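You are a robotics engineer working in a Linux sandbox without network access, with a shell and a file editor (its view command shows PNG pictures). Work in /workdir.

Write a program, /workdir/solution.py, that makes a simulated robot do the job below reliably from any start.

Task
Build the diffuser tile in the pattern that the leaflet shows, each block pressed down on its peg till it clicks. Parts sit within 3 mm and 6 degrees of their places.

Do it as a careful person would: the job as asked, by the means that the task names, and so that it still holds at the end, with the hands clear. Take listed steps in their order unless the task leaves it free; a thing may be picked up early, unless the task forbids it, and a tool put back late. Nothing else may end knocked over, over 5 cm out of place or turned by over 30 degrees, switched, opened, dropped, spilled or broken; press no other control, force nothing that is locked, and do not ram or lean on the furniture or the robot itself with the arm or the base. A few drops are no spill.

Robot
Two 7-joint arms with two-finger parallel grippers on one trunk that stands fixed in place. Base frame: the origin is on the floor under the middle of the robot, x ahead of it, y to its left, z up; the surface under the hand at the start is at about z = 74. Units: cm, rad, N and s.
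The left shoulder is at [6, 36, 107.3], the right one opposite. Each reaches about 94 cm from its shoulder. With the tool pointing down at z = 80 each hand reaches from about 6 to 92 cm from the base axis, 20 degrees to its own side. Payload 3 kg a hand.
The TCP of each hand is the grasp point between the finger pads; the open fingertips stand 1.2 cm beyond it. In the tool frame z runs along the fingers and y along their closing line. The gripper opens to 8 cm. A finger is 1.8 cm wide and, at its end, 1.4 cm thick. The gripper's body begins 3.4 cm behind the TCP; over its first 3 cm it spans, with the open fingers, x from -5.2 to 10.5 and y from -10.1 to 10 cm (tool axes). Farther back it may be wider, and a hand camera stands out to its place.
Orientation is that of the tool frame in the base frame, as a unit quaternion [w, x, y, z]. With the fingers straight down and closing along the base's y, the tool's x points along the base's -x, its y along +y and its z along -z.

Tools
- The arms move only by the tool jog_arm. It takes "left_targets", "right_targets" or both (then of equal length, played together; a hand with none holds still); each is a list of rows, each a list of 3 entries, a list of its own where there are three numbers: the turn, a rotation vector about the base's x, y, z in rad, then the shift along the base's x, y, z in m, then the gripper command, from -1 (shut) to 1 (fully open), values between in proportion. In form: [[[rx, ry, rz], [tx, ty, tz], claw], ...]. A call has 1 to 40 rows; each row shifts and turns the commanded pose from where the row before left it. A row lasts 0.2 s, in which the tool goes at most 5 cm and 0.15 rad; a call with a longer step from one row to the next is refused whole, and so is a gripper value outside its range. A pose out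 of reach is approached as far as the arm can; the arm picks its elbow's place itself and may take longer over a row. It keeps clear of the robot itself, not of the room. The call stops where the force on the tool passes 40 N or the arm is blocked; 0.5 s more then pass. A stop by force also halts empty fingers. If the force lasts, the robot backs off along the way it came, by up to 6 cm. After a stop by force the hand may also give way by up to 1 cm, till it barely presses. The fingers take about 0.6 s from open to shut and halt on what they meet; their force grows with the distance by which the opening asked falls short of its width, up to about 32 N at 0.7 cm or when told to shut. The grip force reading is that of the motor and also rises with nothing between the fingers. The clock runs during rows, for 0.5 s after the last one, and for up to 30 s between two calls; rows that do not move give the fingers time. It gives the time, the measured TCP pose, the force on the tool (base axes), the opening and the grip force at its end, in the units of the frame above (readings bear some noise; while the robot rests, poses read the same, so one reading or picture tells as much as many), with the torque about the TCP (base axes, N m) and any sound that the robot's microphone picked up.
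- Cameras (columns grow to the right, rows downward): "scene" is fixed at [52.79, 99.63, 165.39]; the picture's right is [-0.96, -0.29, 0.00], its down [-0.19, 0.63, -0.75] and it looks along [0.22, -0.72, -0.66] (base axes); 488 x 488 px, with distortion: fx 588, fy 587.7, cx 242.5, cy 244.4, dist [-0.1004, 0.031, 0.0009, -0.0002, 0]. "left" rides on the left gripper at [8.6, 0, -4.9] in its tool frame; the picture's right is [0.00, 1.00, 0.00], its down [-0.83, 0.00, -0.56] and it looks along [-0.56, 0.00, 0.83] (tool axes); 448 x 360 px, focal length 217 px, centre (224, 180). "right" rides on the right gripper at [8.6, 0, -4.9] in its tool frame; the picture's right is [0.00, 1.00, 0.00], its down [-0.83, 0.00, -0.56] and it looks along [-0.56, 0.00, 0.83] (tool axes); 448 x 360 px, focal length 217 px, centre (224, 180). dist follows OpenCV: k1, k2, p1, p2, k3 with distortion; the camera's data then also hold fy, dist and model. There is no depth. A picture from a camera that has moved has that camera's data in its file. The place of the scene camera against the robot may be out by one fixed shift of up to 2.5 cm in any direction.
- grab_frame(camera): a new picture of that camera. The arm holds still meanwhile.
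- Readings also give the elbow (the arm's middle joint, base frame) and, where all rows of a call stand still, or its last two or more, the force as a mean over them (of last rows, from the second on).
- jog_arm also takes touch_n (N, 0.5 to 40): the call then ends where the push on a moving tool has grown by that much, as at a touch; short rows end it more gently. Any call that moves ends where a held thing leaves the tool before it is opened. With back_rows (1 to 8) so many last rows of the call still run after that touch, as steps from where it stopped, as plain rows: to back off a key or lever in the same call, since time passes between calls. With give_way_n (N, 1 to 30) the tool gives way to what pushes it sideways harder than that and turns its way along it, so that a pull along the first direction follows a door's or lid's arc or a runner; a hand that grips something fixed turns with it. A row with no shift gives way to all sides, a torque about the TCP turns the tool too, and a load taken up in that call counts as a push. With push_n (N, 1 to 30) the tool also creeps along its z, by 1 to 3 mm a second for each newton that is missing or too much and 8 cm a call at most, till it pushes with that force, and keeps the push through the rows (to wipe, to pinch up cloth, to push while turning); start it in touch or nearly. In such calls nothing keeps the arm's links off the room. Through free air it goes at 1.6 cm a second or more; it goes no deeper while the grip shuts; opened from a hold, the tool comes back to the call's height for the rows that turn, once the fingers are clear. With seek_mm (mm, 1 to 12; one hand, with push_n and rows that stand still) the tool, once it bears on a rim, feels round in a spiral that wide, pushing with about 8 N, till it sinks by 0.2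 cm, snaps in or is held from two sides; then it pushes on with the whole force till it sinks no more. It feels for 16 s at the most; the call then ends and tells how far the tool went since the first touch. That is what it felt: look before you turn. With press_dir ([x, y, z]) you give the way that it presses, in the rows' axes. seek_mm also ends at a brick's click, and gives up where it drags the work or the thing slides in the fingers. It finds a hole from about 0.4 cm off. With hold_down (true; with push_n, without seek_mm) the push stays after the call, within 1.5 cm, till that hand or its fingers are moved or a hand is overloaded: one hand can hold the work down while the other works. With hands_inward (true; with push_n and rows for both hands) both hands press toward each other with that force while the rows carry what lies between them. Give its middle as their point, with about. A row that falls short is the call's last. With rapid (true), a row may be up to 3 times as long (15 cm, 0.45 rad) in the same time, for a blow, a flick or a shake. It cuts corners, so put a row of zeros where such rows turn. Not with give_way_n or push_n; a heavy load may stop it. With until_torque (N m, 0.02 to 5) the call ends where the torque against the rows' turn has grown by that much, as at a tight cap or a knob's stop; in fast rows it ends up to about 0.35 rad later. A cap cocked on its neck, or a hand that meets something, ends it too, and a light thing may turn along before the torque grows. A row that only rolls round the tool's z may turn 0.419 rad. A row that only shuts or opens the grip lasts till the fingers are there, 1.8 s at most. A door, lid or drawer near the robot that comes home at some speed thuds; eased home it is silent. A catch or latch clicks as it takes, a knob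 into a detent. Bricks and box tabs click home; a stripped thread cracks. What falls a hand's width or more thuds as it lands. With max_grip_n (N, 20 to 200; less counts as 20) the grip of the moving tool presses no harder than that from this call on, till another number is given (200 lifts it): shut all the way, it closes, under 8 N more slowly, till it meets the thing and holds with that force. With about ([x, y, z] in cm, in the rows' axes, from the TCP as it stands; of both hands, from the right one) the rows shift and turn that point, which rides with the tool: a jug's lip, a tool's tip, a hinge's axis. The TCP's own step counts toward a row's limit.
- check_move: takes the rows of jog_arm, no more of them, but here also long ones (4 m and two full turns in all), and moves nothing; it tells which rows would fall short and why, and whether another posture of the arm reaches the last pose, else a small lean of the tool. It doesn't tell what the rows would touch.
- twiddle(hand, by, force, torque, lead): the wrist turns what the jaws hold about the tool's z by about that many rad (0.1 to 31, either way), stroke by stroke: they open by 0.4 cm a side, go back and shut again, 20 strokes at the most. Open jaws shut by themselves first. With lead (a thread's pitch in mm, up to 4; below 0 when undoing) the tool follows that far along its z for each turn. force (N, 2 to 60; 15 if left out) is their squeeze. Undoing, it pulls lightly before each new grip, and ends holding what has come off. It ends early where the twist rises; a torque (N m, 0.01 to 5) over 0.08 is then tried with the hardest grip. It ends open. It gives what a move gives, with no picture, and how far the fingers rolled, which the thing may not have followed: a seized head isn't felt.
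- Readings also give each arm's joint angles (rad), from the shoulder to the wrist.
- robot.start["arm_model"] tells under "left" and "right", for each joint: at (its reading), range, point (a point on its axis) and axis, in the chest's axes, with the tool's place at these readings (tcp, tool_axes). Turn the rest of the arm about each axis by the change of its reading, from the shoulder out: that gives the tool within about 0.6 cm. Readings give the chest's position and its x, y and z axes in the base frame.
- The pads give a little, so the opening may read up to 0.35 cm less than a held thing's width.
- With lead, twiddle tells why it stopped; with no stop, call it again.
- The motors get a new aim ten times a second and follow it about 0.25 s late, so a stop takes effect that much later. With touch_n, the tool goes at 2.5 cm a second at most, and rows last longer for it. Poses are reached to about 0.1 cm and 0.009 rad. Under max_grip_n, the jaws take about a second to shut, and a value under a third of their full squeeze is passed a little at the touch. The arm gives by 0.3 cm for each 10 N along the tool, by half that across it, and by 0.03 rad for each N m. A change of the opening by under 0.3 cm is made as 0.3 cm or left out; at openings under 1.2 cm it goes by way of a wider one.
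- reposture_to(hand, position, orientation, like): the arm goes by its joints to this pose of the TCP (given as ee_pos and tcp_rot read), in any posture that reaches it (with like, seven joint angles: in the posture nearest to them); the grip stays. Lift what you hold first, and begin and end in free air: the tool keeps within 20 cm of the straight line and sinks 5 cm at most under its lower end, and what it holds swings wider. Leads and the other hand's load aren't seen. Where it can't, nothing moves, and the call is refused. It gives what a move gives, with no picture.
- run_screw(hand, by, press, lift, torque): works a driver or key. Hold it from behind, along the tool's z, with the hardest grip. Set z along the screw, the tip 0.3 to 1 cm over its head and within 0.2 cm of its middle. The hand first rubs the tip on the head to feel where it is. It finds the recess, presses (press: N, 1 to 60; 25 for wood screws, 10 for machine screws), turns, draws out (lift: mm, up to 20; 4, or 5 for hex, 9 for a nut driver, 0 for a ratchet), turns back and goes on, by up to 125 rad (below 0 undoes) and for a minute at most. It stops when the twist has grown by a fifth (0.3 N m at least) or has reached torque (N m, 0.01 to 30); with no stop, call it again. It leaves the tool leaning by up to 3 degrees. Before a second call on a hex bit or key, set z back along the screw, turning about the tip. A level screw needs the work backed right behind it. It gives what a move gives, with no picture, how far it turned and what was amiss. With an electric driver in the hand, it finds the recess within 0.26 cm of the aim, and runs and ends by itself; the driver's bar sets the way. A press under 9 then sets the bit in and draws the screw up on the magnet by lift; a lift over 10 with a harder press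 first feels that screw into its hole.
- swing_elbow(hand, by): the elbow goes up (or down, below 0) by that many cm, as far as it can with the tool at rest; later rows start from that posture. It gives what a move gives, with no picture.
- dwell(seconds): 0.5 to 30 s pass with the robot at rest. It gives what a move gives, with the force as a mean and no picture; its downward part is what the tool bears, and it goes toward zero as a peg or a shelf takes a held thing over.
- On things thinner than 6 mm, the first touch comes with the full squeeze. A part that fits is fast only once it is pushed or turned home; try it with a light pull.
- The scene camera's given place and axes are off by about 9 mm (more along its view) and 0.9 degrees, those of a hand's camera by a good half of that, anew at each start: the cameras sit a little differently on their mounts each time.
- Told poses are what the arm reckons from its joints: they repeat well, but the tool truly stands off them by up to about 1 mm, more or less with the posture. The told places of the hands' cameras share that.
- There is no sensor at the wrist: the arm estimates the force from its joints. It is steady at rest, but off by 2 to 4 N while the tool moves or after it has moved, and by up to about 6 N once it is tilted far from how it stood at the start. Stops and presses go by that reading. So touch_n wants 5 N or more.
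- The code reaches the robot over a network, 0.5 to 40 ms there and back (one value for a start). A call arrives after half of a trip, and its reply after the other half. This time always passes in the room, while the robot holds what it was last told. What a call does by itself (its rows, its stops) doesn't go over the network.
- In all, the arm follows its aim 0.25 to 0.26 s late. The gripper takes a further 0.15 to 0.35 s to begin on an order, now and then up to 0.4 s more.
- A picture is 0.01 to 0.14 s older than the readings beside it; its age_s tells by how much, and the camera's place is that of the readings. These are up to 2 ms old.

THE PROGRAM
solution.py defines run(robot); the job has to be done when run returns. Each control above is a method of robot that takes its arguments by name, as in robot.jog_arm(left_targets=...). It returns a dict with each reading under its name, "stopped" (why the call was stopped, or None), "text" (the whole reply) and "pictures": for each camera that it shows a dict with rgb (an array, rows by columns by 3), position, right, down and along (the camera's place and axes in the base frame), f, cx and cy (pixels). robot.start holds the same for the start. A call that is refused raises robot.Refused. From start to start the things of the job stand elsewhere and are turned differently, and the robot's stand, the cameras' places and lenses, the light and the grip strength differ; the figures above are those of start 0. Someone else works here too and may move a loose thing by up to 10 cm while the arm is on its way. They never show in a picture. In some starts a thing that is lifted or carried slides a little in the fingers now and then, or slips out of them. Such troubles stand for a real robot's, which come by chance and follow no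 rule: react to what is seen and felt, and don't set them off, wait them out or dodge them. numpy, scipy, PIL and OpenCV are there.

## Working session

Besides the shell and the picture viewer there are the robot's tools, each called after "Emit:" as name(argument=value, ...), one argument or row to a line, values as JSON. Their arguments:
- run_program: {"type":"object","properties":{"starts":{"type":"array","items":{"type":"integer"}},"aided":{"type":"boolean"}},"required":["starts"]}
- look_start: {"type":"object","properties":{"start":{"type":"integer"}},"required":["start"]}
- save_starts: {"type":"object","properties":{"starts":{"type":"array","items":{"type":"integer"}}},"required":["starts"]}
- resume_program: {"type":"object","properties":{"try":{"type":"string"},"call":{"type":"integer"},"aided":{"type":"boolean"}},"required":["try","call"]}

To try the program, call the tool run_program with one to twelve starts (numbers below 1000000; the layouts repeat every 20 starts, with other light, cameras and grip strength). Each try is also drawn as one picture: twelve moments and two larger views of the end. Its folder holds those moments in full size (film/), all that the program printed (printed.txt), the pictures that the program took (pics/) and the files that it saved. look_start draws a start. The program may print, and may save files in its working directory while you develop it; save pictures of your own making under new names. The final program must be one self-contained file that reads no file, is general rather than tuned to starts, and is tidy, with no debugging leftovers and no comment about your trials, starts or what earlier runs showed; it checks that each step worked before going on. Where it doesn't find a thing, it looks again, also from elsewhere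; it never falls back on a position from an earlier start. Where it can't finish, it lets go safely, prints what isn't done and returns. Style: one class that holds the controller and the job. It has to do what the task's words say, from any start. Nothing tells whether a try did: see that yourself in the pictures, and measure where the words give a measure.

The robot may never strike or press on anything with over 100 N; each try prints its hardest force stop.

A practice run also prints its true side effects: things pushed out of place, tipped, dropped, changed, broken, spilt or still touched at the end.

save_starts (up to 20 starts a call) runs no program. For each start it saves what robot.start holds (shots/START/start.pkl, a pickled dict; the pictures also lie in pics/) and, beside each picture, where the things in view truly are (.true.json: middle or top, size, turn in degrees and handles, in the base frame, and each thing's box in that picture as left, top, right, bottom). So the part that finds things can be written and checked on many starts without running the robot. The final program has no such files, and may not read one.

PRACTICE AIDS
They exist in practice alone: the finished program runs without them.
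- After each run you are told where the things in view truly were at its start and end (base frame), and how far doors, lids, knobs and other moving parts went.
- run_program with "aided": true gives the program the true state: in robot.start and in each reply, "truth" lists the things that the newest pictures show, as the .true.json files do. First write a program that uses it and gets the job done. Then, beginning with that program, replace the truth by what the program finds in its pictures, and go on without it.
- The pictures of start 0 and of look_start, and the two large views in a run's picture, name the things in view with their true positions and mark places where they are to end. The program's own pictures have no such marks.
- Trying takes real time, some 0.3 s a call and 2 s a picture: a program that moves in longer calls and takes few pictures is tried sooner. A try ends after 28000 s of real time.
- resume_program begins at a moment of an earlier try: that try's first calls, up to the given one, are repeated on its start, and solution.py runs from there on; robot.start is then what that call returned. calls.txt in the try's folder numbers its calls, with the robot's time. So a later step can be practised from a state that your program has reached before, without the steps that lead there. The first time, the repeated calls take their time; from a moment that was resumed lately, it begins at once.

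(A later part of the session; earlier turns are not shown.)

```bash
cd /workdir && ls && wc -l src/*.py && cat src/00_head.py src/10_motion.py
```

```text
fit0.py
lib0.py
mont.py
off.py
pics
runs
shots
show.py
solution.py
src
start0
t1.py
t2.py
t3.py
t4.py
t5.py
t6.py
t7.py
t8.py
v
   50 src/00_head.py
  161 src/10_motion.py
  125 src/20_geometry.py
  169 src/30_vision.py
  125 src/40_plate.py
   80 src/45_leaflet.py
  128 src/50_blocks.py
   43 src/60_plan.py
  141 src/70_job.py
   35 src/dev_collect.py
 1057 total
"""Builds the diffuser tile that the leaflet shows, with two arms and their hand cameras.

Lengths are in cm, forces in N, angles in rad.  A pose is a pair (position, rotation matrix).
"""
import itertools
from types import SimpleNamespace as Record

import cv2
import numpy as np
from scipy.optimize import least_squares, linear_sum_assignment
from scipy.spatial.transform import Rotation

HANDS = ("left", "right")
SIDE = {"left": 1, "right": -1}
UP = np.array([0.0, 0.0, 1.0])
DEG = np.pi / 180

# The kit.  The kinds stand in the order of the leaflet's steps.
LENGTH = {"birch": 3.5, "cedar": 6.0, "oak": 8.5, "walnut": 11.0}
WIDTH = 4.0
PITCH = 4.3
PLATE_HALF, PLATE_THICK = 9.2, 1.8
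PEG_HALF, PEG_TIP_HALF, PEG_SHOULDER, PEG_HEIGHT = 0.7, 0.5, 1.1, 1.4
MARK_HALF = 1.7
CELLS = list(itertools.product(range(4), repeat=2))

# Usual colours, as the mean and spread of log(red / green), log(green / blue) and log(red).
COLOURS = {
    "birch": ((0.19, 0.07, 5.0), (0.10, 0.13, 0.5)), "cedar": ((1.0, 0.05, 4.6), (0.20, 0.17, 0.6)),
    "oak": ((0.44, 0.65, 4.8), (0.12, 0.30, 0.6)), "walnut": ((0.52, -0.08, 3.7), (0.20, 0.28, 0.55)),
    "board": ((-0.02, -0.19, 4.1), (0.11, 0.11, 0.4)), "table": ((0.11, -0.33, 4.7), (0.07, 0.10, 0.25)),
}
# The leaflet's inks in the same terms, against its paper.
INKS = {"birch": (0.15, 0.27, -0.29), "cedar": (0.89, 0.08, -0.61), "oak": (0.37, 0.78, -0.39), "walnut": (0.3, -0.06, -1.35)}

# The robot.
TABLE_Z = 74.0
ARM_SPAN, WRIST_OFFSET, HAND_LENGTH = 71.9, 8.8, 20.7
TOOL_DOWN = np.diag([-1.0, 1.0, -1.0])
FINGER_TIP = 1.2
OPEN, PICKING, RELEASING, SHUT = 8.0, 5.6, 4.9, 0.0
LEAST_GAP, LEAST_SLACK = 0.25, 0.9


class TileBuilder:
    """The controller and the job."""

    class Trouble(Exception):
        """A step did not work."""

    def __init__(self, robot):
        self.robot = robot
        self.reading = robot.start
        self.opening = {hand: OPEN for hand in HANDS}
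        self.held = {hand: None for hand in HANDS}  # in the tool's frame
        self.mount = {hand: np.zeros(6) for hand in HANDS}  # shift and turn of the camera from its told pose
        self.lens = {hand: self.lens_in_tool(hand) for hand in HANDS}
        self.hands = []  # those whose cameras are calibrated
        self.sounds = []
        self.plate = None
        self.pattern = {}
        self.fixtures = []
        self.loose = []
        self.seated = set()
        self.surveyed = False
        self.free_spots = []

    # ------------------------------------------------------------------ the arms

    def pose(self, hand):
        w, x, y, z = self.reading[hand + "_tcp_rot"]
        return np.array(self.reading[hand + "_ee_pos"], float), Rotation.from_quat([x, y, z, w]).as_matrix()

    @staticmethod
    def turn(vector):
        return Rotation.from_rotvec(vector).as_matrix()

    def attitude(self, yaw, lean=0.0, roll=0.0):
        return self.turn(yaw * UP) @ self.turn([roll, 0, 0]) @ self.turn([0, -lean, 0]) @ TOOL_DOWN

    def shoulder(self, hand):
        return np.array(self.reading["chest position"]) + self.robot.start["arm_model"][hand]["point"][0]

    def heading(self, hand, pose):
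        """The tool's yaw, counted so that it is continuous over the wrist's range, and the wrist's room."""
        arm = pose[0] - self.shoulder(hand)
        middle = np.arctan2(arm[1], arm[0]) - SIDE[hand] * 45 * DEG
        off = (np.arctan2(-pose[1][0, 1], pose[1][1, 1]) - middle + np.pi) % (2 * np.pi) - np.pi
        return middle + off, 164 * DEG - abs(off)

    def slack(self, hand, pose):
        """How far the arm is from being stretched."""
        axis = pose[1][:, 2]
        arm = pose[0] - HAND_LENGTH * axis - self.shoulder(hand)
        along = arm @ axis
        return ARM_SPAN - np.hypot(np.linalg.norm(arm - along * axis) - WRIST_OFFSET, along)

    def between(self, hand, start, end, step=4.0):
        """Poses from start to end, one for each row, with the wrist going the way round that it can."""
        yaw0, yaw1 = self.heading(hand, start)[0], self.heading(hand, end)[0]
        tilt0, tilt1 = self.turn(-yaw0 * UP) @ start[1], self.turn(-yaw1 * UP) @ end[1]
        swing = Rotation.from_matrix(tilt1 @ tilt0.T).as_rotvec()
        angle = abs(yaw1 - yaw0) + np.linalg.norm(swing)
        count = int(np.ceil(max(np.linalg.norm(end[0] - start[0]) / step, angle / 0.14, 1)))
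        least = min(1.5, self.slack(hand, start), self.slack(hand, end)) - 0.1
        while True:
            poses = [self.within_reach(hand, (start[0] + s * (end[0] - start[0]),
                                              self.turn((yaw0 + s * (yaw1 - yaw0)) * UP) @ self.turn(s * swing) @ tilt0),
                                       least) for s in np.arange(1, count + 1) / count]
            if np.linalg.norm(np.diff([start[0]] + [p for p, _ in poses], axis=0), axis=1).max() < 4.9:
                return poses
            count += 1

    def within_reach(self, hand, pose, slack):
        """The pose, drawn level toward the shoulder till the arm has that much slack."""
        inward = (self.shoulder(hand) - pose[0]) * [1, 1, 0]
        for _ in range(4):
            missing = max(slack - self.slack(hand, pose), 0)
            pose = (pose[0] + inward / np.linalg.norm(inward) * missing, pose[1])
        return pose

    @staticmethod
    def raised(pose, rise):
        return pose[0] + rise * UP, pose[1]

    def jog(self, hand, rows, **options):
        """Runs rows of (turn, shift); tells whether they ran to their end."""
        claw = self.opening[hand] / 4 - 1
        targets = [[[float(a) for a in turn], [float(a) / 100 for a in shift], claw] for turn, shift in rows]
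        self.reading = self.robot.jog_arm(**{hand + "_targets": targets}, **options)
        self.sounds += [line for line in self.reading["text"].splitlines() if line.startswith("heard")]
        if self.held[hand] and self.reading[hand + "_width"] < WIDTH - 1:
            raise self.Trouble(f"a {self.held[hand].kind} block slipped out of the fingers")
        return not self.reading["stopped"]

    def rest(self, hand, rows=1, **options):
        return self.jog(hand, [(np.zeros(3), np.zeros(3))] * rows, **options)

    def set_fingers(self, hand, opening):
        if opening != self.opening[hand]:
            self.opening[hand] = opening
            self.rest(hand)

    def follow(self, hand, waypoints, step=4.0, **options):
        """Goes by straight lines through the waypoints; tells whether the tool got to the last."""
        poses = [self.pose(hand)]
        for waypoint in waypoints:
            poses += self.between(hand, poses[-1], waypoint, step) + [waypoint]
        rows = [(Rotation.from_matrix(b[1] @ a[1].T).as_rotvec(), b[0] - a[0]) for a, b in zip(poses, poses[1:])]
        if not all(self.jog(hand, rows[first:first + 40], **options) for first in range(0, len(rows), 40)):
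            return False
        position, rotation = self.pose(hand)
        return np.linalg.norm(position - poses[-1][0]) < 0.6 and Rotation.from_matrix(rotation @ poses[-1][1].T).magnitude() < 0.04

    def slide(self, hand, shift, step=2.0, **options):
        """A straight move without any turn."""
        count = int(np.linalg.norm(shift) / step) + 1
        return self.jog(hand, [(np.zeros(3), shift / count)] * count, **options)

    def lower(self, hand, position):
        """Comes down to the position, but no further than to a touch."""
        return self.slide(hand, position - self.pose(hand)[0], 0.5, touch_n=8)

    def travel(self, hand, goal):
        """Goes to a pose in free air: up as far as needed, across and down."""
        start, obstacles = self.pose(hand), self.obstacles()
        opening, held = self.reading[hand + "_width"], self.held[hand]
        needed = min(1.2, *(self.clearances([start, goal], opening, obstacles, held) - 0.1))
        for height in np.arange(min(start[0][2], goal[0][2]), 116, 1.5):
            up, over = (self.within_reach(hand, self.raised(end, max(height - end[0][2], 0)), min(self.slack(hand, end), LEAST_SLACK))
                        for end in (start, goal))
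            if self.clearances([up] + self.between(hand, up, over, 1.5), opening, obstacles, held).min() >= max(needed, 0.5):
                waypoints = [pose for pose, end in ((up, start), (over, goal)) if pose[0][2] > end[0][2]] + [goal]
                if not self.follow(hand, waypoints, 3.0 if held else 4.0):
                    raise self.Trouble(f"the {hand} arm did not get where it was sent")
                return
        raise self.Trouble(f"there is no clear way for the {hand} arm")

    def parking(self, hand):
        return self.shoulder(hand) + [41, SIDE[hand] * 3, -3], self.attitude(0)

    def park(self, hand):
        if np.linalg.norm(self.pose(hand)[0] - self.parking(hand)[0]) > 2:
            self.travel(hand, self.parking(hand))

    def go(self, hand, goal):
        """Travels to the goal with the other hand out of the way."""
        self.park(HANDS[hand == HANDS[0]])
        self.travel(hand, goal)

    def above(self, hand, pose, least, gap=1.3):
        """The lowest pose, at least that much above the given one, at which the hand and its load are well clear."""
        poses = [self.raised(pose, rise) for rise in np.arange(least, 30, 0.5)]
        clear = self.clearances(poses, self.reading[hand + "_width"], self.obstacles(), self.held[hand]) >= gap
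        return poses[np.argmax(clear) if clear.any() else 0]

    def settle(self, hand, goal, point):
        """Corrects the tool's pose till it is level with the goal and the point (tool frame) is where it should be."""
        for _ in range(4):
            position, rotation = self.pose(hand)
            if Rotation.from_matrix(goal[1] @ rotation.T).magnitude() < 0.008:
                break
            self.follow(hand, [goal], 2.0)
        for _ in range(3):
            position, rotation = self.pose(hand)
            miss = goal[0] + goal[1] @ point - position - rotation @ point
            if np.linalg.norm(miss[:2]) < 0.06:
                break
            self.slide(hand, miss)
        return np.linalg.norm(miss) < 0.3
```

```bash
cd /workdir && cat src/20_geometry.py src/30_vision.py
```

```text
    # ------------------------------------------------------------------ solids

    @staticmethod
    def box(centre, half, rotation=np.eye(3), **more):
        return Record(centre=np.array(centre, float), half=np.array(half, float), rotation=rotation, **more)

    def hand_boxes(self, pose, opening):
        """Body, camera, its stalk, the box opposite, the wrist and both fingers."""
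        parts = [((0, 0, -4.9), (2.1, 10.2, 1.5)), ((0, 0, -8.4), (3.1, 10.4, 2.0)),
                 ((9.1, 0, -6.6), (1.5, 1.3, 1.75)), ((5.0, 0, -8.0), (3.0, 0.6, 1.5)),
                 ((-3.6, 0, -6.4), (1.6, 1.7, 1.8)), ((0, 0, -18), (5.0, 5.0, 8.0))]
        for side in (-1, 1):
            parts += [((0, side * (opening / 2 + 0.7), 0.1), (0.9, 0.7, 1.1)),
                      ((0, side * (opening / 2 + 1.2), -1.6), (1.0, 0.85, 0.6)),
                      ((0, side * (opening / 2 + 1.7), -2.8), (1.05, 0.95, 0.6))]
        return [self.box(pose[0] + pose[1] @ centre, half, pose[1]) for centre, half in parts]

    @staticmethod
    def stacked(boxes):
        return [np.array([getattr(box, name) for box in boxes]) for name in ("centre", "half", "rotation")]

    def gaps(self, some, others):
        """The gap between each of some boxes and each of the others, by their separating axes."""
        (centre_a, half_a, axes_a), (centre_b, half_b, axes_b) = self.stacked(some), self.stacked(others)
        local = np.einsum("abi,bij->abj", centre_a[:, None] - centre_b, axes_b)
        gaps = np.linalg.norm(np.maximum(abs(local) - half_b, 0), axis=2) - np.linalg.norm(half_a, axis=1)[:, None]
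        a, b = np.nonzero(gaps < 3)
        rows_a, rows_b = axes_a[a].swapaxes(1, 2), axes_b[b].swapaxes(1, 2)
        crossed = np.cross(rows_a[:, :, None], rows_b[:, None]).reshape(-1, 9, 3)
        axes = np.concatenate([rows_a, rows_b, crossed / np.maximum(np.linalg.norm(crossed, axis=2, keepdims=True), 0.02)], 1)
        extent = abs(axes @ axes_a[a]) @ half_a[a, :, None] + abs(axes @ axes_b[b]) @ half_b[b, :, None]
        gaps[a, b] = (abs(axes @ (centre_b[b] - centre_a[a])[..., None]) - extent).max(axis=(1, 2))
        return gaps

    def carried(self, held, pose):
        """A block whose pose is given in the tool's frame, in the base frame."""
        return self.block(held.kind, pose[0] + pose[1] @ held.centre, pose[1] @ held.rotation)

    def clearances(self, poses, opening, obstacles, held=None):
        """For each pose, the least gap between the obstacles and the hand with what it holds."""
        if not poses:
            return np.zeros(0)
        parts = [part for pose in poses for part in self.hand_boxes(pose, opening) + ([self.carried(held, pose)] if held else [])]
        return self.gaps(parts, obstacles).reshape(len(poses), -1).min(1)

    @staticmethod
    def top(box):
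        return box.centre[2] + abs(box.rotation[2]) @ box.half

    @property
    def floor(self):
        """The height of the board on which the plate and the blocks lie."""
        return self.plate.centre[2] - PLATE_THICK

    def plate_box(self, rise):
        return self.box(self.plate.centre + UP * (rise - PLATE_THICK) / 2, [PLATE_HALF, PLATE_HALF, (rise + PLATE_THICK) / 2],
                        self.plate.rotation)

    def seat(self, cell):
        """The block that belongs in the cell, as it will sit there."""
        kind = self.pattern[cell]
        return self.block(kind, self.plate.centre + self.plate.rotation @ self.cell_offset(cell) + UP * LENGTH[kind] / 2,
                          self.plate.rotation)

    def solids(self, *but):
        """The blocks that are known, loose or seated, and the plate."""
        blocks = [block for block in self.loose if not any(block is other for other in but)]
        return blocks + [self.seat(cell) for cell in self.seated] + [self.plate_box(0)]

    def obstacles(self, *but):
        """What a hand must keep clear of.  While the blocks' places are in doubt, that is a layer as tall as they are."""
        if self.plate is None:
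            return [self.box([70, 0, TABLE_Z], [100, 100, 18])]
        ground = self.box(self.plate.centre - UP * PLATE_THICK, [100, 100, 0 if self.surveyed else max(LENGTH.values()) + 2])
        return self.solids(*but) + self.fixtures + [self.plate_box(PEG_HEIGHT), ground]

    def first_hit(self, eye, rays, boxes, margin=0.0):
        """At what multiple of each ray from the eye it first meets one of the boxes; infinite if it misses."""
        nearest = np.full(len(rays), np.inf)
        for box in boxes:
            start, way = (eye - box.centre) @ box.rotation, rays @ box.rotation + 1e-12
            low, high = (-box.half - margin - start) / way, (box.half + margin - start) / way
            enter, leave = np.minimum(low, high).max(1), np.maximum(low, high).min(1)
            nearest = np.where((enter < leave) & (enter > 0), np.minimum(nearest, enter), nearest)
        return nearest

    @staticmethod
    def outline(edges, spacing):
        """Points along edges (start, end, normals of the two faces), each with its direction and normals."""
        points = []
        for start, end, normal_a, normal_b in (map(np.array, edge) for edge in edges):
            length = np.linalg.norm(end - start)
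            count = max(int(length / spacing), 1)
            points += [(start + (end - start) * (k + 1) / (count + 1), (end - start) / length, normal_a, normal_b)
                       for k in range(count)]
        return np.array(points, float)

    @staticmethod
    def box_edges(half, centre=(0, 0, 0)):
        unit = np.eye(3)
        for along, (a, b) in itertools.product(range(3), itertools.product((-1, 1), repeat=2)):
            normal_a, normal_b = a * unit[along - 1], b * unit[along - 2]
            middle = centre + (normal_a + normal_b) * half
            yield middle - unit[along] * half, middle + unit[along] * half, normal_a, normal_b

    @staticmethod
    def cell_offset(cell):
        return np.array([cell[0] - 1.5, cell[1] - 1.5, 0]) * PITCH

    def plate_edges(self, mark, pegs):
        """The plate's rim, its mark and the given pegs, from the middle of its top."""
        sides = [np.array(side, float) for side in ((1, 0, 0), (0, 1, 0), (-1, 0, 0), (0, -1, 0))]
        for out, along in zip(sides, sides[1:] + sides[:1]):
            def edge(middle, half, normal_a, normal_b):
                return middle + half * (out - along), middle + half * (out + along), normal_a, normal_b
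            yield edge(0, PLATE_HALF, UP, UP)
            yield edge(self.cell_offset(mark), MARK_HALF, UP, UP)
            for foot in map(self.cell_offset, pegs):
                slope = out + UP * (PEG_HALF - PEG_TIP_HALF) / (PEG_HEIGHT - PEG_SHOULDER)
                yield edge(foot, PEG_HALF, out, out)
                yield edge(foot + UP * PEG_SHOULDER, PEG_HALF, out, slope)
                yield edge(foot + UP * PEG_HEIGHT, PEG_TIP_HALF, UP, UP)
                corner = foot + PEG_HALF * (out + along)
                yield corner, corner + UP * PEG_SHOULDER, out, along

    # ------------------------------------------------------------------ pictures

    def look(self, hand):
        return self.view_of(hand, self.robot.grab_frame(camera=hand)["pictures"][hand])

    def lens_in_tool(self, hand):
        """The told place of the hand's camera and the way that it looks, in the tool's frame."""
        picture, (position, rotation) = self.robot.start["pictures"][hand], self.pose(hand)
        return (picture["position"] - position) @ rotation, picture["along"] @ rotation

    def viewpoint(self, hand, target, rotation, least):
        """The nearest pose in free air, at least that far off, from which the camera looks at the target."""
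        place, along = self.lens[hand]
        poses = [self.within_reach(hand, (target - rotation @ (place + distance * along), rotation), 1.5)
                 for distance in np.arange(least, 60)]
        return poses[np.argmax(self.clearances(poses, OPEN, self.obstacles()) > 2)]

    def look_from(self, hand, pose):
        """A picture from the pose, or from as near to it as the arm reaches; None if that is not in free air."""
        pose = self.within_reach(hand, pose, 1.5)
        if self.clearances([pose], OPEN, self.obstacles())[0] < 1.5 or self.heading(hand, pose)[1] < 0.05:
            return None
        self.go(hand, pose)
        self.set_fingers(hand, OPEN)
        return self.look(hand)

    def view_of(self, hand, picture):
        rgb = np.ascontiguousarray(picture["rgb"], np.float32)
        return Record(hand=hand, rgb=rgb, smooth=cv2.GaussianBlur(rgb, (0, 0), 0.7), maps={},
                      eye=np.array(picture["position"], float),
                      axes=np.column_stack([picture[name] for name in ("right", "down", "along")]),
                      focal=picture["f"], middle=np.array([picture["cx"], picture["cy"]]) - 0.5,
                      tool=self.pose(hand), opening=self.reading[hand + "_width"])

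    def camera(self, view, mount=None):
        """The camera's true pose: the told one, corrected by how it sits on its mount."""
        mount = self.mount[view.hand] if mount is None else mount
        return view.eye + view.axes @ mount[:3], view.axes @ self.turn(mount[3:])

    def project(self, view, points, camera=None):
        eye, axes = camera or self.camera(view)
        local = (points - eye) @ axes
        return local[..., :2] / np.maximum(local[..., 2:], 0.1) * view.focal + view.middle

    def rays(self, view, pixels):
        flat = (np.asarray(pixels, float) - view.middle) / view.focal
        return np.column_stack([flat, np.ones(len(flat))]) @ self.camera(view)[1].T

    def on_level(self, view, pixels, height):
        eye, rays = self.camera(view)[0], self.rays(view, pixels)
        return eye + rays * ((height - eye[2]) / rays[:, 2:])

    @staticmethod
    def inside(view, pixels, border=3):
        return ((pixels >= border) & (pixels < np.array(view.rgb.shape[1::-1]) - 1 - border)).all(-1)

    def fingers(self, view):
        return [self.box(part.centre, part.half + 0.2, part.rotation)
                for part in self.hand_boxes(view.tool, view.opening)[-6:]]

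    def edge_maps(self, view, blur):
        """For each of 12 directions, how clearly an edge runs that way at each pixel, from 0 to 1."""
        if blur not in view.maps:
            image = np.log(view.smooth + 14)
            grad_u, grad_v = (cv2.Sobel(image, cv2.CV_32F, *order, scale=1 / 8) for order in ((1, 0), (0, 1)))
            v, u = np.mgrid[-4:5, -4:5]
            maps = []
            for angle in np.arange(12) * np.pi / 12:
                c, s = np.float32(np.cos(angle)), np.float32(np.sin(angle))
                kernel = np.exp(-(c * u + s * v) ** 2 / 8 - (c * v - s * u) ** 2 / 0.5)
                across, along = (np.linalg.norm(cv2.filter2D(grad, -1, kernel / kernel.sum()), axis=2)
                                 for grad in (c * grad_v - s * grad_u, c * grad_u + s * grad_v))
                strength = np.maximum(across - 1.5 * along - 0.01, 0)
                strength = strength / (strength + 0.04) * (across / (cv2.dilate(across, np.ones((3, 3))) + 1e-6)) ** 2
                spread = cv2.dilate(strength, cv2.getStructuringElement(cv2.MORPH_ELLIPSE, (2 * blur + 1,) * 2))
                maps.append(cv2.GaussianBlur(spread, (0, 0), 0.5 + blur / 2))
            view.maps[blur] = (np.array(maps) * 255).astype(np.uint8)
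        return view.maps[blur]

    def depth_map(self, view, boxes):
        """How far along the camera's axis the fingers or the boxes lie, at every third pixel."""
        v, u = np.mgrid[1:view.rgb.shape[0]:3, 1:view.rgb.shape[1]:3]
        rays = self.rays(view, np.column_stack([u.ravel(), v.ravel()]))
        return self.first_hit(self.camera(view)[0], rays, self.fingers(view) + boxes).reshape(u.shape)

    def edge_scores(self, views, depths, outline, centres, rotations, blur):
        """For many poses of an outline: the mean clearness of its edges in view, and the share in view."""
        total, count = np.zeros((2, len(centres)))
        for view, depth in zip(views, depths):
            eye, axes = self.camera(view)
            maps = self.edge_maps(view, blur)
            shifts, turns = ((centres - eye) @ axes).astype(np.float32), (axes.T @ rotations).astype(np.float32)
            middles = self.project(view, centres)
            in_view = np.flatnonzero(self.inside(view, middles, -60))
            for some in np.array_split(in_view, len(in_view) // 2000 + 1):
                point, way, normal_a, normal_b = np.tensordot(turns[some], outline.astype(np.float32), (2, 2)).transpose(3, 1, 0, 2)
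                point = point + shifts[some].T[:, :, None]
                flat = point[:2] / np.maximum(point[2], 0.1)
                u, v = (flat[k] * view.focal + (view.middle[k] + 0.5) for k in (0, 1))
                seen = (np.minimum((normal_a * point).sum(0), (normal_b * point).sum(0)) < 0) & (u > 2) & (v > 2)
                seen &= (u < maps.shape[2] - 3) & (v < maps.shape[1] - 3)
                u, v = (u * seen).astype(int), (v * seen).astype(int)
                seen &= point[2] < depth[v // 3, u // 3] + 0.5
                slope = way[:2] - flat * way[2]
                direction = np.rint(np.arctan2(slope[1], slope[0]) * (12 / np.pi)).astype(int) % 12
                total[some] += (maps[direction, v, u] * seen).sum(1) / 255
                count[some] += seen.sum(1)
        return total / (count + 0.15 * len(outline)), count / len(outline)

    def match_edges(self, view, camera, pose, outline, hiding, reach):
        """The outline's points in view, their normals in the picture and the edge found near each."""
        point, way, normal_a, normal_b = (outline @ pose[1].T).swapaxes(0, 1)
        point = point + pose[0]
        sight = point - camera[0]
        facing = np.array([(normal * sight).sum(1) for normal in (normal_a, normal_b)]) / np.linalg.norm(sight, axis=1)
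        pixel = self.project(view, point, camera)
        sliver = (abs(facing).min(0) < 0.06) & (facing.max(0) < 0)
        seen = (facing.min(0) < -0.06) & ~sliver & self.inside(view, pixel, 5)
        seen[seen] = self.first_hit(camera[0], sight[seen], self.fingers(view) + hiding, 0.08) > 0.97
        if not seen.any():
            return None
        pixel = pixel[seen]
        along = self.project(view, point[seen] + 0.01 * way[seen], camera) - pixel
        along /= np.linalg.norm(along, axis=1, keepdims=True) + 1e-12
        normal = along[:, ::-1] * [-1, 1]
        offsets = np.arange(-reach - 1, reach + 1.1, 0.5)
        line = pixel[:, None] + offsets[:, None] * normal[:, None]
        profile = sum(cv2.remap(view.smooth, (line + k * along[:, None]).astype(np.float32), None, cv2.INTER_CUBIC,
                                borderMode=cv2.BORDER_REPLICATE) for k in (-1.2, 0, 1.2)) / 3
        slope = np.linalg.norm(profile[:, 2:] - profile[:, :-2], axis=2)
        before, here, after = slope[:, :-2], slope[:, 1:-1], slope[:, 2:]
        contrast = here / (np.linalg.norm(profile[:, 2:-2], axis=2) + 25)
        merit = np.sqrt(contrast) * ((here >= before) & (here > after)) * np.exp(-0.7 * (offsets[2:-2] / reach) ** 2)
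        best = np.arange(len(pixel)), merit.argmax(1)
        shift = offsets[2:-2][best[1]] + 0.25 * ((before - after) / np.minimum(before - 2 * here + after, -1e-6))[best]
        weight = np.clip((contrast[best] - 0.015) / 0.05, 0, 1) * (merit[best] > 0)
        return Record(points=outline[seen, 0], normal=normal, pixel=pixel + np.where(weight > 0, shift, 0)[:, None] * normal,
                      weight=weight)

    def fit_edges(self, views, outline, place, spread, hiding, reaches, start=None):
        """Fits the numbers from which place(numbers, view) makes the camera's pose and the outline's.

        The numbers are expected within spread of zero.  Gives them, the share of the outline's points
        in view that lie on an edge, and how many points are in view.
        """
        numbers = np.zeros(len(spread)) if start is None else start
        for reach in reaches:
            matches = [(view, self.match_edges(view, *place(numbers, view), outline, hiding, reach)) for view in views]
            matches = [(view, match) for view, match in matches if match]
            if not matches:
                return numbers, 0.0, 0
            weight = np.concatenate([match.weight for _, match in matches])

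            def misses(trial):
                parts = []
                for view, match in matches:
                    camera, (centre, rotation) = place(trial, view)
                    pixels = self.project(view, match.points @ rotation.T + centre, camera)
                    parts.append(((pixels - match.pixel) * match.normal).sum(1))
                return np.concatenate(parts)

            for _ in range(3):
                miss = misses(numbers)
                slopes = np.column_stack([misses(numbers + 1e-3 * step) - miss for step in np.diag(spread)]) * 1e3
                trust = weight / (1 + (miss / (0.25 * reach + 0.1)) ** 2)
                numbers = numbers - spread * np.linalg.solve(slopes.T * trust @ slopes + np.eye(len(spread)),
                                                             slopes.T * trust @ miss + numbers / spread)
        return numbers, float(np.mean((weight > 0.3) & (abs(misses(numbers)) < 0.8))), len(weight)
```

```bash
cd /workdir && cat src/40_plate.py src/45_leaflet.py
```

```text
    # ------------------------------------------------------------------ the plate

    @staticmethod
    def quadrilateral(contour):
        """The four corners of a contour that is nearly a quadrilateral, clockwise in the picture, or None."""
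        hull = cv2.convexHull(contour)
        for tolerance in (0.02, 0.04, 0.06):
            corners = cv2.approxPolyDP(hull, tolerance * cv2.arcLength(hull, True), True)
            if len(corners) == 4 and abs(cv2.contourArea(corners) / max(cv2.contourArea(contour), 1) - 1) < 0.2:
                return corners[:, 0].astype(float)
        return None

    def marks(self, view):
        """The corners of every dark square with a bright dot in it."""
        found = []
        for level in (50, 75, 35, 100):
            contours, tree = cv2.findContours((view.smooth[..., 0] < level).astype(np.uint8), cv2.RETR_CCOMP,
                                              cv2.CHAIN_APPROX_NONE)
            for dot, (_, _, _, parent) in zip(contours, tree[0] if contours else ()):
                if parent >= 0 and 12 < cv2.contourArea(dot) and 2 < cv2.contourArea(contours[parent]) / cv2.contourArea(dot) < 8:
                    corners = self.quadrilateral(contours[parent])
                    if corners is not None and all(np.linalg.norm(corners.mean(0) - other.mean(0)) > 4 for other in found):
                        found.append(corners)
        return found

    def spot_plate(self, view):
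        """Looks for the plate around each mark in the picture."""
        best, plate = 0.42, None
        depth = [self.depth_map(view, [])]
        eye = self.camera(view)[0]
        for corners in self.marks(view):
            square = self.on_level(view, corners, TABLE_Z + PLATE_THICK)
            sides = (square - np.roll(square, 1, axis=0)) @ [1, 1j, 0]
            if (self.rays(view, corners)[:, 2] > 0).any() or abs(abs(sides) / (2 * MARK_HALF) - 1).max() > 0.45:
                continue
            yaw = np.angle((sides ** 4).sum()) / 4
            trials = [(eye + (square.mean(0) - eye) * (1 - rise / (eye[2] - square[0, 2])), self.turn((yaw + turn) * UP))
                      for rise in np.arange(-2, 6, 0.4) for turn in np.arange(-8, 9) * DEG]
            spots, rotations = map(np.array, zip(*trials))
            for mark in CELLS:
                centres = spots - rotations @ self.cell_offset(mark)
                outline = self.outline(self.plate_edges(mark, [cell for cell in CELLS if cell != mark]), 1.0)
                scores, shares = self.edge_scores([view], depth, outline, centres, rotations, 1)
                k = np.argmax(scores * (shares > 0.4))
                if scores[k] > best and shares[k] > 0.4:
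                    best, plate = scores[k], Record(centre=centres[k], rotation=rotations[k], mark=mark)
        return plate

    def calibrate(self, hand, views, height_known=False):
        """Fits the camera's seat on the hand and the plate's pose to views of the plate from many sides."""
        plate = self.plate
        spread = np.array([0.6, 0.6, 0.6, 0.01, 0.01, 0.01, 2.0, 2.0, 1e-4 if height_known else 2.0, 0.1])

        def place(numbers, view):
            return self.camera(view, numbers[:6]), (plate.centre + numbers[6:9], self.turn(numbers[9] * UP) @ plate.rotation)

        square = self.cell_offset(plate.mark) + MARK_HALF * np.array([[1, 1, 0], [1, -1, 0], [-1, -1, 0], [-1, 1, 0]])
        sightings = []
        for view in views:
            expected = self.project(view, square @ plate.rotation.T + plate.centre)
            for corners in self.marks(view):
                if np.linalg.norm(corners.mean(0) - expected.mean(0)) < 45:
                    sightings.append((view, corners.mean(0)))
        if len(sightings) < 4:
            return False

        def misses(numbers):
            parts = [numbers / spread]
            for view, middle in sightings:
                camera, (centre, rotation) = place(numbers, view)
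                parts.append(self.project(view, square @ rotation.T + centre, camera).mean(0) - middle)
            return np.concatenate(parts)

        numbers = least_squares(misses, np.zeros(10), x_scale=spread, loss="soft_l1").x
        rim = self.outline(self.plate_edges(plate.mark, []), 0.5)
        numbers = self.fit_edges(views, rim, place, spread, [], (6, 4, 2), numbers)[0]
        whole = self.outline(self.plate_edges(plate.mark, [cell for cell in CELLS if cell != plate.mark]), 0.4)
        numbers, support, _ = self.fit_edges(views, whole, place, spread, [], (2, 1.5, 1.5), numbers)
        if support < 0.4:
            return False
        self.mount[hand] = numbers[:6]
        plate.centre, plate.rotation = place(numbers, views[0])[1]
        return True

    def find_plate(self):
        """Looks for the plate from where the hands are, then from further places over the table."""
        views = [self.view_of(hand, self.robot.start["pictures"][hand]) for hand in HANDS]
        self.plate = self.spot_plate(views[0]) or self.spot_plate(views[1])
        for hand in HANDS:
            self.park(hand)
        for ahead, aside, hand in itertools.product((64, 48, 74), (8, 26, 44), HANDS):
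            if self.plate is None:
                view = self.look_from(hand, (np.array([ahead, SIDE[hand] * aside, 104.0]), self.attitude(0)))
                self.plate = view and self.spot_plate(view)
        if self.plate is None:
            raise self.Trouble("the plate was not found")

    def circle_plate(self, hand):
        """Pictures of the plate with the hand turned and tilted every way."""
        side, views = SIDE[hand], []
        arm = self.plate.centre - self.shoulder(hand)
        for yaw, lean, roll in ((0, 20, 0), (0, -10, 0), (65, 0, -20), (-65, 0, 25), (-120, -10, 20), (-170, -25, 0)):
            rotation = self.attitude(np.arctan2(arm[1], arm[0]) + side * yaw * DEG, lean * DEG, side * roll * DEG)
            view = self.look_from(hand, self.viewpoint(hand, self.plate.centre, rotation, 18))
            views += [view] if view else []
        return views

    def refine_plate(self, view, held=None):
        """Fits the plate, with the blocks on it, to this picture; tells how much of its outline lies on edges."""
        plate = self.plate
        edges = list(self.plate_edges(plate.mark, [cell for cell in self.pattern if cell not in self.seated]))
        for cell in self.seated:
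            half = self.seat(cell).half
            edges += self.box_edges(half, self.cell_offset(cell) + UP * half[2])

        def place(numbers, _):
            return self.camera(view), (plate.centre + numbers[:3], self.turn(numbers[3] * UP) @ plate.rotation)

        hiding = self.solids()[:-1] + ([self.carried(held, view.tool)] if held else [])
        numbers, support, count = self.fit_edges([view], self.outline(edges, 0.3), place, np.array([0.1, 0.1, 0.003, 0.005]),
                                                 hiding, (5, 3, 2, 1.5))
        if support > 0.4 and count > 60:
            plate.centre, plate.rotation = place(numbers, view)[1]
        return support

    # ------------------------------------------------------------------ the leaflet

    def read_plan(self, view):
        """Reads the leaflet's view from above: the kind in each cell, and the corners of the drawing."""
        for level in (90, 70, 110, 55, 130):
            dark = (view.smooth[..., 2] < level).astype(np.uint8)
            for contour in cv2.findContours(cv2.morphologyEx(dark, cv2.MORPH_OPEN, np.ones((3, 3))), cv2.RETR_LIST,
                                            cv2.CHAIN_APPROX_NONE)[0]:
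                corners = self.quadrilateral(contour) if 1200 < cv2.contourArea(contour) < 30000 else None
                if corners is not None and self.inside(view, corners).all():
                    kinds = self.read_cells(view, corners)
                    if kinds is not None:
                        return Record(kinds=kinds, corners=corners, view=view)
        return None

    @staticmethod
    def read_cells(view, corners):
        """The 4 x 4 kinds in a drawing of the tile, with "mark" in the marked cell; None if it is no such drawing."""
        square = PLATE_HALF * np.float32([[-1, -1], [-1, 1], [1, 1], [1, -1]])
        homography = cv2.getPerspectiveTransform(square, np.float32(corners))

        def colours(points):
            pixels = cv2.perspectiveTransform(np.float32(points)[None], homography)
            return np.log(cv2.remap(view.smooth, pixels, None, cv2.INTER_LINEAR, borderMode=cv2.BORDER_REPLICATE)[0] + 8)

        paper = np.median(colours(np.vstack([square, (square + np.roll(square, 1, 0)) / 2]) * 1.1), axis=0)
        ring = np.array([point for point in itertools.product((-1, 0, 1), repeat=2) if any(point)])
        kinds = np.empty((4, 4), object)
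        for cell in CELLS:
            middle = (np.array(cell) - 1.5) * PITCH
            rim, dot = colours(middle + 1.2 * ring) - paper, colours(middle + 0.3 * ring) - paper
            red, green, blue = np.median(np.vstack([rim, dot]), axis=0)
            misfit = {kind: np.linalg.norm((np.array([red - green, green - blue, red]) - ink) * [1, 1, 0.6]) for kind, ink in INKS.items()}
            if np.median(dot) - np.median(rim) > 0.5 and np.median(dot) > -0.6:
                kinds[cell] = "mark"
            elif min(misfit.values()) < 0.3 and np.median(abs(rim - np.median(dot, axis=0))) < 0.15:
                kinds[cell] = min(misfit, key=misfit.get)
            else:
                return None
        return kinds if (kinds == "mark").sum() == 1 and len(set(kinds.flat)) > 3 else None

    def read_leaflet(self, hand):
        """Looks round from above the plate till two pictures show the same plan."""
        plans = []
        for yaw in (0, -35, 35, -70, 70):
            for ahead, aside in ((4, 0), (4, 9), (4, -9), (-3, 18), (-3, -18)):
                place = self.plate.centre + self.turn(yaw * DEG * UP) @ [ahead, aside, 25]
                view = self.look_from(hand, (place, self.attitude((yaw - aside / 2) * DEG, 27 * DEG)))
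                plan = view and self.read_plan(view)
                if plan and self.align_plan(plan):
                    for other in plans:
                        if (other.kinds == plan.kinds).all():
                            self.pattern = {cell: plan.kinds[cell] for cell in CELLS if cell != self.plate.mark}
                            self.fixtures.append(self.leaflet_box([plan, other]))
                            return
                    plans.append(plan)
        raise self.Trouble("the leaflet could not be read")

    def align_plan(self, plan):
        """Turns the plan till its mark lies as the plate's does."""
        for _ in range(4):
            if plan.kinds[self.plate.mark] == "mark":
                return True
            plan.kinds, plan.corners = np.rot90(plan.kinds), np.roll(plan.corners, -1, axis=0)
        return False

    def leaflet_box(self, plans):
        """The room that the leaflet takes up, from where its drawing is seen; that is in its lower right corner."""
        corners = []
        for k in range(4):
            rays = [self.rays(plan.view, plan.corners[k:k + 1])[0] for plan in plans]
            across = [np.eye(3) - np.outer(ray, ray) / (ray @ ray) for ray in rays]
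            corners.append(np.linalg.solve(sum(across), sum(a @ self.camera(plan.view)[0] for a, plan in zip(across, plans))))
        normal = np.cross(corners[3] - corners[1], corners[2] - corners[0])
        size = np.sqrt(np.linalg.norm(normal) / 2)
        normal /= np.linalg.norm(normal)
        right = np.cross(UP, normal) / np.linalg.norm(np.cross(UP, normal))
        axes = np.column_stack([right, np.cross(normal, right), normal])
        return self.box(np.mean(corners, axis=0) + axes @ [-1.5 * size, 0.8 * size, 0], [2.4 * size, 1.7 * size, 1.0], axes)
```

```bash
cd /workdir && cat src/50_blocks.py src/60_plan.py
```

```text
    # ------------------------------------------------------------------ finding blocks

    def block(self, kind, centre, rotation):
        return self.box(centre, np.array([WIDTH, WIDTH, LENGTH[kind]]) / 2, rotation, kind=kind)

    def block_outline(self, kind, spacing):
        return self.outline(self.box_edges(self.block(kind, UP, None).half), spacing)

    def likeness(self, view, kind):
        """For each pixel, from 0 to 1, how much its colour is that of this kind of wood."""
        if kind not in view.maps:
            red, green, blue = np.log(view.smooth + 8).transpose(2, 0, 1)
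            colour = np.stack([red - green, green - blue, red], -1)
            fit = {name: (1 + (((colour - mean) / spread) ** 2).sum(-1) / 8) ** -5 for name, (mean, spread) in COLOURS.items()}
            for name in fit:
                view.maps[name] = (255 * fit[name] / (sum(fit.values()) + 0.003)).astype(np.uint8)
        return view.maps[kind]

    def colour_scores(self, views, depths, kind, points):
        """For each set of points: how much those in view have the colour of this kind."""
        total, count = np.zeros((2, len(points)))
        for view, depth in zip(views, depths):
            eye, axes = self.camera(view)
            pixels = self.project(view, points, (eye, axes)) + 0.5
            seen = self.inside(view, pixels)
            u, v = np.moveaxis((pixels * seen[..., None]).astype(int), -1, 0)
            seen &= (points - eye) @ axes[:, 2] < depth[v // 3, u // 3] + 0.5
            total += (self.likeness(view, kind)[v, u] * seen).sum(1) / 255
            count += seen.sum(1)
        return total / (count + 0.1 * points.shape[1])

    def block_scores(self, views, depths, kind, centres, rotations, blur):
        """How well a block of this kind at each of many poses explains the pictures, from 0 to 1."""
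        inner = np.array(list(itertools.product((-1, 1), (-1, 1), (-1, -0.33, 0.33, 1)))) * (self.block(kind, UP, None).half - 0.4)
        colour = self.colour_scores(views, depths, kind, centres[:, None] + inner @ rotations.swapaxes(1, 2))
        scores = np.zeros(len(centres))
        likely = colour > 0.6 * colour.max()
        scores[likely] = self.edge_scores(views, depths, self.block_outline(kind, 1.1), centres[likely], rotations[likely], blur)[0]
        return scores * colour

    def refine_block(self, views, block, hiding, reaches=(3, 2, 1.5), spread=(0.5, 0.5, 0.1, 0.002, 0.002, 0.15)):
        """The block, fitted to the edges near it, with the share of its outline that lies on edges."""
        def place(numbers, view):
            return self.camera(view), (block.centre + numbers[:3], self.turn(numbers[3:]) @ block.rotation)

        numbers, support, count = self.fit_edges(views, self.block_outline(block.kind, 0.35), place, np.array(spread), hiding, reaches)
        fitted = self.block(block.kind, *place(numbers, views[0])[1])
        fitted.support = support * min(count / 40, 1)
        return fitted

    def search_level(self, views, depths, kind, spots, floor, lying, hiding):
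        """Blocks of this kind that stand or lie on a level floor, with their middle over one of the spots."""
        centres = np.column_stack([spots, np.full(len(spots), floor + (WIDTH if lying else LENGTH[kind]) / 2)])
        probes = np.array([[0, 0, 0], [0, 0, centres[0, 2] - floor - 0.5]])
        centres = centres[self.colour_scores(views, depths, kind, centres[:, None] + probes) > 0.4]
        if not len(centres):
            return []
        tip = self.turn([0, np.pi / 2 * lying, 0])
        turns = np.array([self.turn(yaw * DEG * UP) @ tip for yaw in range(0, 180 if lying else 90, 10)])
        centres, rotations = np.repeat(centres, len(turns), 0), np.tile(turns, (len(centres), 1, 1))
        scores = self.block_scores(views, depths, kind, centres, rotations, 2)
        found = []
        while scores.max() > 0.15 and len(found) < 8:
            best = scores.argmax()
            block = self.refine_block(views, self.block(kind, centres[best], rotations[best]), hiding, (5, 3, 2, 1.5))
            block.score = self.block_scores(views, depths, kind, block.centre[None], block.rotation[None], 1)[0]
            found.append(block)
            scores[np.linalg.norm(centres - centres[best], axis=1) < 3] = 0
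        return found

    def survey_views(self, hand):
        """Pictures of the board on this hand's side of the plate."""
        views = []
        for ahead, aside, lean in ((-7, 14, -10), (-9, 28, -10), (3, 28, 0), (1, 16, 0)):
            view = self.look_from(hand, (self.plate.centre + [ahead, SIDE[hand] * aside, 24], self.attitude(0, lean * DEG)))
            views += [view] if view else []
        return views

    def missing(self):
        """The kinds of which fewer blocks are known than the tile still takes."""
        wanted = [kind for cell, kind in self.pattern.items() if cell not in self.seated]
        return [kind for kind in LENGTH if wanted.count(kind) > sum(block.kind == kind for block in self.loose)]

    def find_blocks(self, views):
        """Adds the standing blocks that the pictures show to those that are known."""
        spots = self.plate.centre[:2] + np.mgrid[-28:22:0.5, -46:46:0.5].reshape(2, -1).T
        for _ in range(2):
            solids = self.solids()
            depths = [self.depth_map(view, solids) for view in views]
            found = [block for kind in self.missing() for block in self.search_level(views, depths, kind, spots, self.floor, False, solids)]
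            for block in sorted(found, key=lambda block: -block.score):
                if block.score > 0.3 and block.kind in self.missing() and self.gaps([block], self.solids()).min() > -0.4:
                    self.loose.append(block)
            if not self.missing():
                break

    def check_block(self, view, block):
        """The block as this picture shows it, if it is still about where it was."""
        hiding = self.solids(block)
        depth = [self.depth_map(view, hiding)]
        trials = [(block.centre + [dx, dy, 0], self.turn(yaw * DEG * UP) @ block.rotation)
                  for dx, dy in itertools.product(np.arange(-0.8, 0.9, 0.2), repeat=2) for yaw in range(-8, 9, 4)]
        centres, rotations = map(np.array, zip(*trials))
        best = self.block_scores([view], depth, block.kind, centres, rotations, 2).argmax()
        fitted = self.refine_block([view], self.block(block.kind, centres[best], rotations[best]), hiding, (4, 3, 2, 1.5),
                                   (0.3, 0.3, 0.01, 0.002, 0.002, 0.1))
        fitted.score = self.block_scores([view], depth, block.kind, fitted.centre[None], fitted.rotation[None], 1)[0]
        return fitted if fitted.support > 0.45 else None

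    def check_held(self, view, held):
        """The held block's pose in the tool's frame, as this picture shows it."""
        position, rotation = view.tool
        trials = [(self.turn([0, pitch * DEG, 0]), np.array([dx, 0, dz]))
                  for pitch in range(-30, 31, 2) for dx in np.arange(-1.2, 1.3, 0.2) for dz in np.arange(-1.0, 1.9, 0.2)]
        turns, shifts = map(np.array, zip(*trials))
        centres, rotations = turns @ held.centre + shifts, turns @ held.rotation
        scores = self.block_scores([view], [self.depth_map(view, [])], held.kind, position + centres @ rotation.T, rotation @ rotations, 2)
        results = []
        for centre, turned in ((held.centre, held.rotation), (centres[scores.argmax()], rotations[scores.argmax()])):
            def place(numbers, _, centre=centre, turned=turned):
                return self.camera(view), (position + rotation @ (centre + numbers[:3]), rotation @ self.turn(numbers[3:]) @ turned)

            numbers, support, _ = self.fit_edges([view], self.block_outline(held.kind, 0.2), place,
                                                 np.array([0.3, 0.05, 0.3, 0.003, 0.1, 0.003]), [], (6, 4, 2.5, 2))
            results.append(self.block(held.kind, centre + numbers[:3], self.turn(numbers[3:]) @ turned))
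            results[-1].support = support
        return max(results, key=lambda block: block.support)

    # ------------------------------------------------------------------ planning

    def grip_pose(self, block, quarter, lean, depth):
        """The tool's pose on a standing block: on one of its four sides, leaning, the TCP that deep under its top."""
        yaw = np.arctan2(block.rotation[1, 0], block.rotation[0, 0]) + quarter * np.pi / 2
        return block.centre + UP * (block.half[2] - depth), self.attitude(yaw, lean * DEG)

    def pose_costs(self, hand, poses, opening, obstacles, rise):
        """How awkward each pose is, with the way that far up from it; infinite if it is out of reach or not clear."""
        slack = np.array([min(self.slack(hand, pose), self.slack(hand, self.raised(pose, rise))) for pose in poses])
        room = np.array([self.heading(hand, pose)[1] for pose in poses])
        gap = np.zeros(len(poses))
        within = np.flatnonzero((slack > LEAST_SLACK) & (room > 5 * DEG))
        gap[within] = self.clearances([poses[k] for k in within], opening, obstacles)
        cost = 0.5 / np.clip(gap, 0.1, 1.5) + 1.5 / np.clip(slack, 0.1, 4) + 0.2 / np.clip(room, 0.05, 1.5)
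        return np.where(gap > LEAST_GAP, cost, np.inf)

    def grips(self, block, opening, obstacles):
        """For each way of holding a standing block (hand, lean, depth): the cost and number of its best side."""
        ways = list(itertools.product(range(-25, 26, 5), (0.8, 0.55, 0.3)))
        poses = [self.grip_pose(block, quarter, *way) for way in ways for quarter in range(4)]
        table = {}
        for hand in self.hands:
            costs = self.pose_costs(hand, poses, opening, obstacles, max(block.half[2] * 2, 5)).reshape(-1, 4)
            table.update({(hand, *way): (row.min(), row.argmin()) for way, row in zip(ways, costs) if row.min() < np.inf})
        return table

    @staticmethod
    def best_move(taking, leaving):
        """The cheapest way of holding that suits both ends of a move, or None."""
        moves = [Record(cost=taking[way][0] + leaving[way][0] + (way[1] / 20) ** 2 + 0.8 - way[2], hand=way[0], lean=way[1],
                        depth=way[2], take=taking[way][1], leave=leaving[way][1]) for way in taking if way in leaving]
        return min(moves, key=lambda move: move.cost, default=None)

    def plan_direct(self, blocks, cells, *gone):
        """Shares the cells out among the blocks; gives the easiest block, cell and move of those that can be made now."""
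        taking = [self.grips(block, PICKING, self.obstacles(block, *gone)) for block in blocks]
        leaving = [self.grips(self.seat(cell), RELEASING, self.obstacles(*gone)) for cell in cells]
        moves = [[self.best_move(take, leave) for leave in leaving] for take in taking]
        costs = np.array([[move.cost if move else 100 for move in row] for row in moves])
        row, column = min(zip(*linear_sum_assignment(costs)), key=lambda pair: costs[pair])
        return (blocks[row], cells[column], moves[row][column]) if moves[row][column] else None
```

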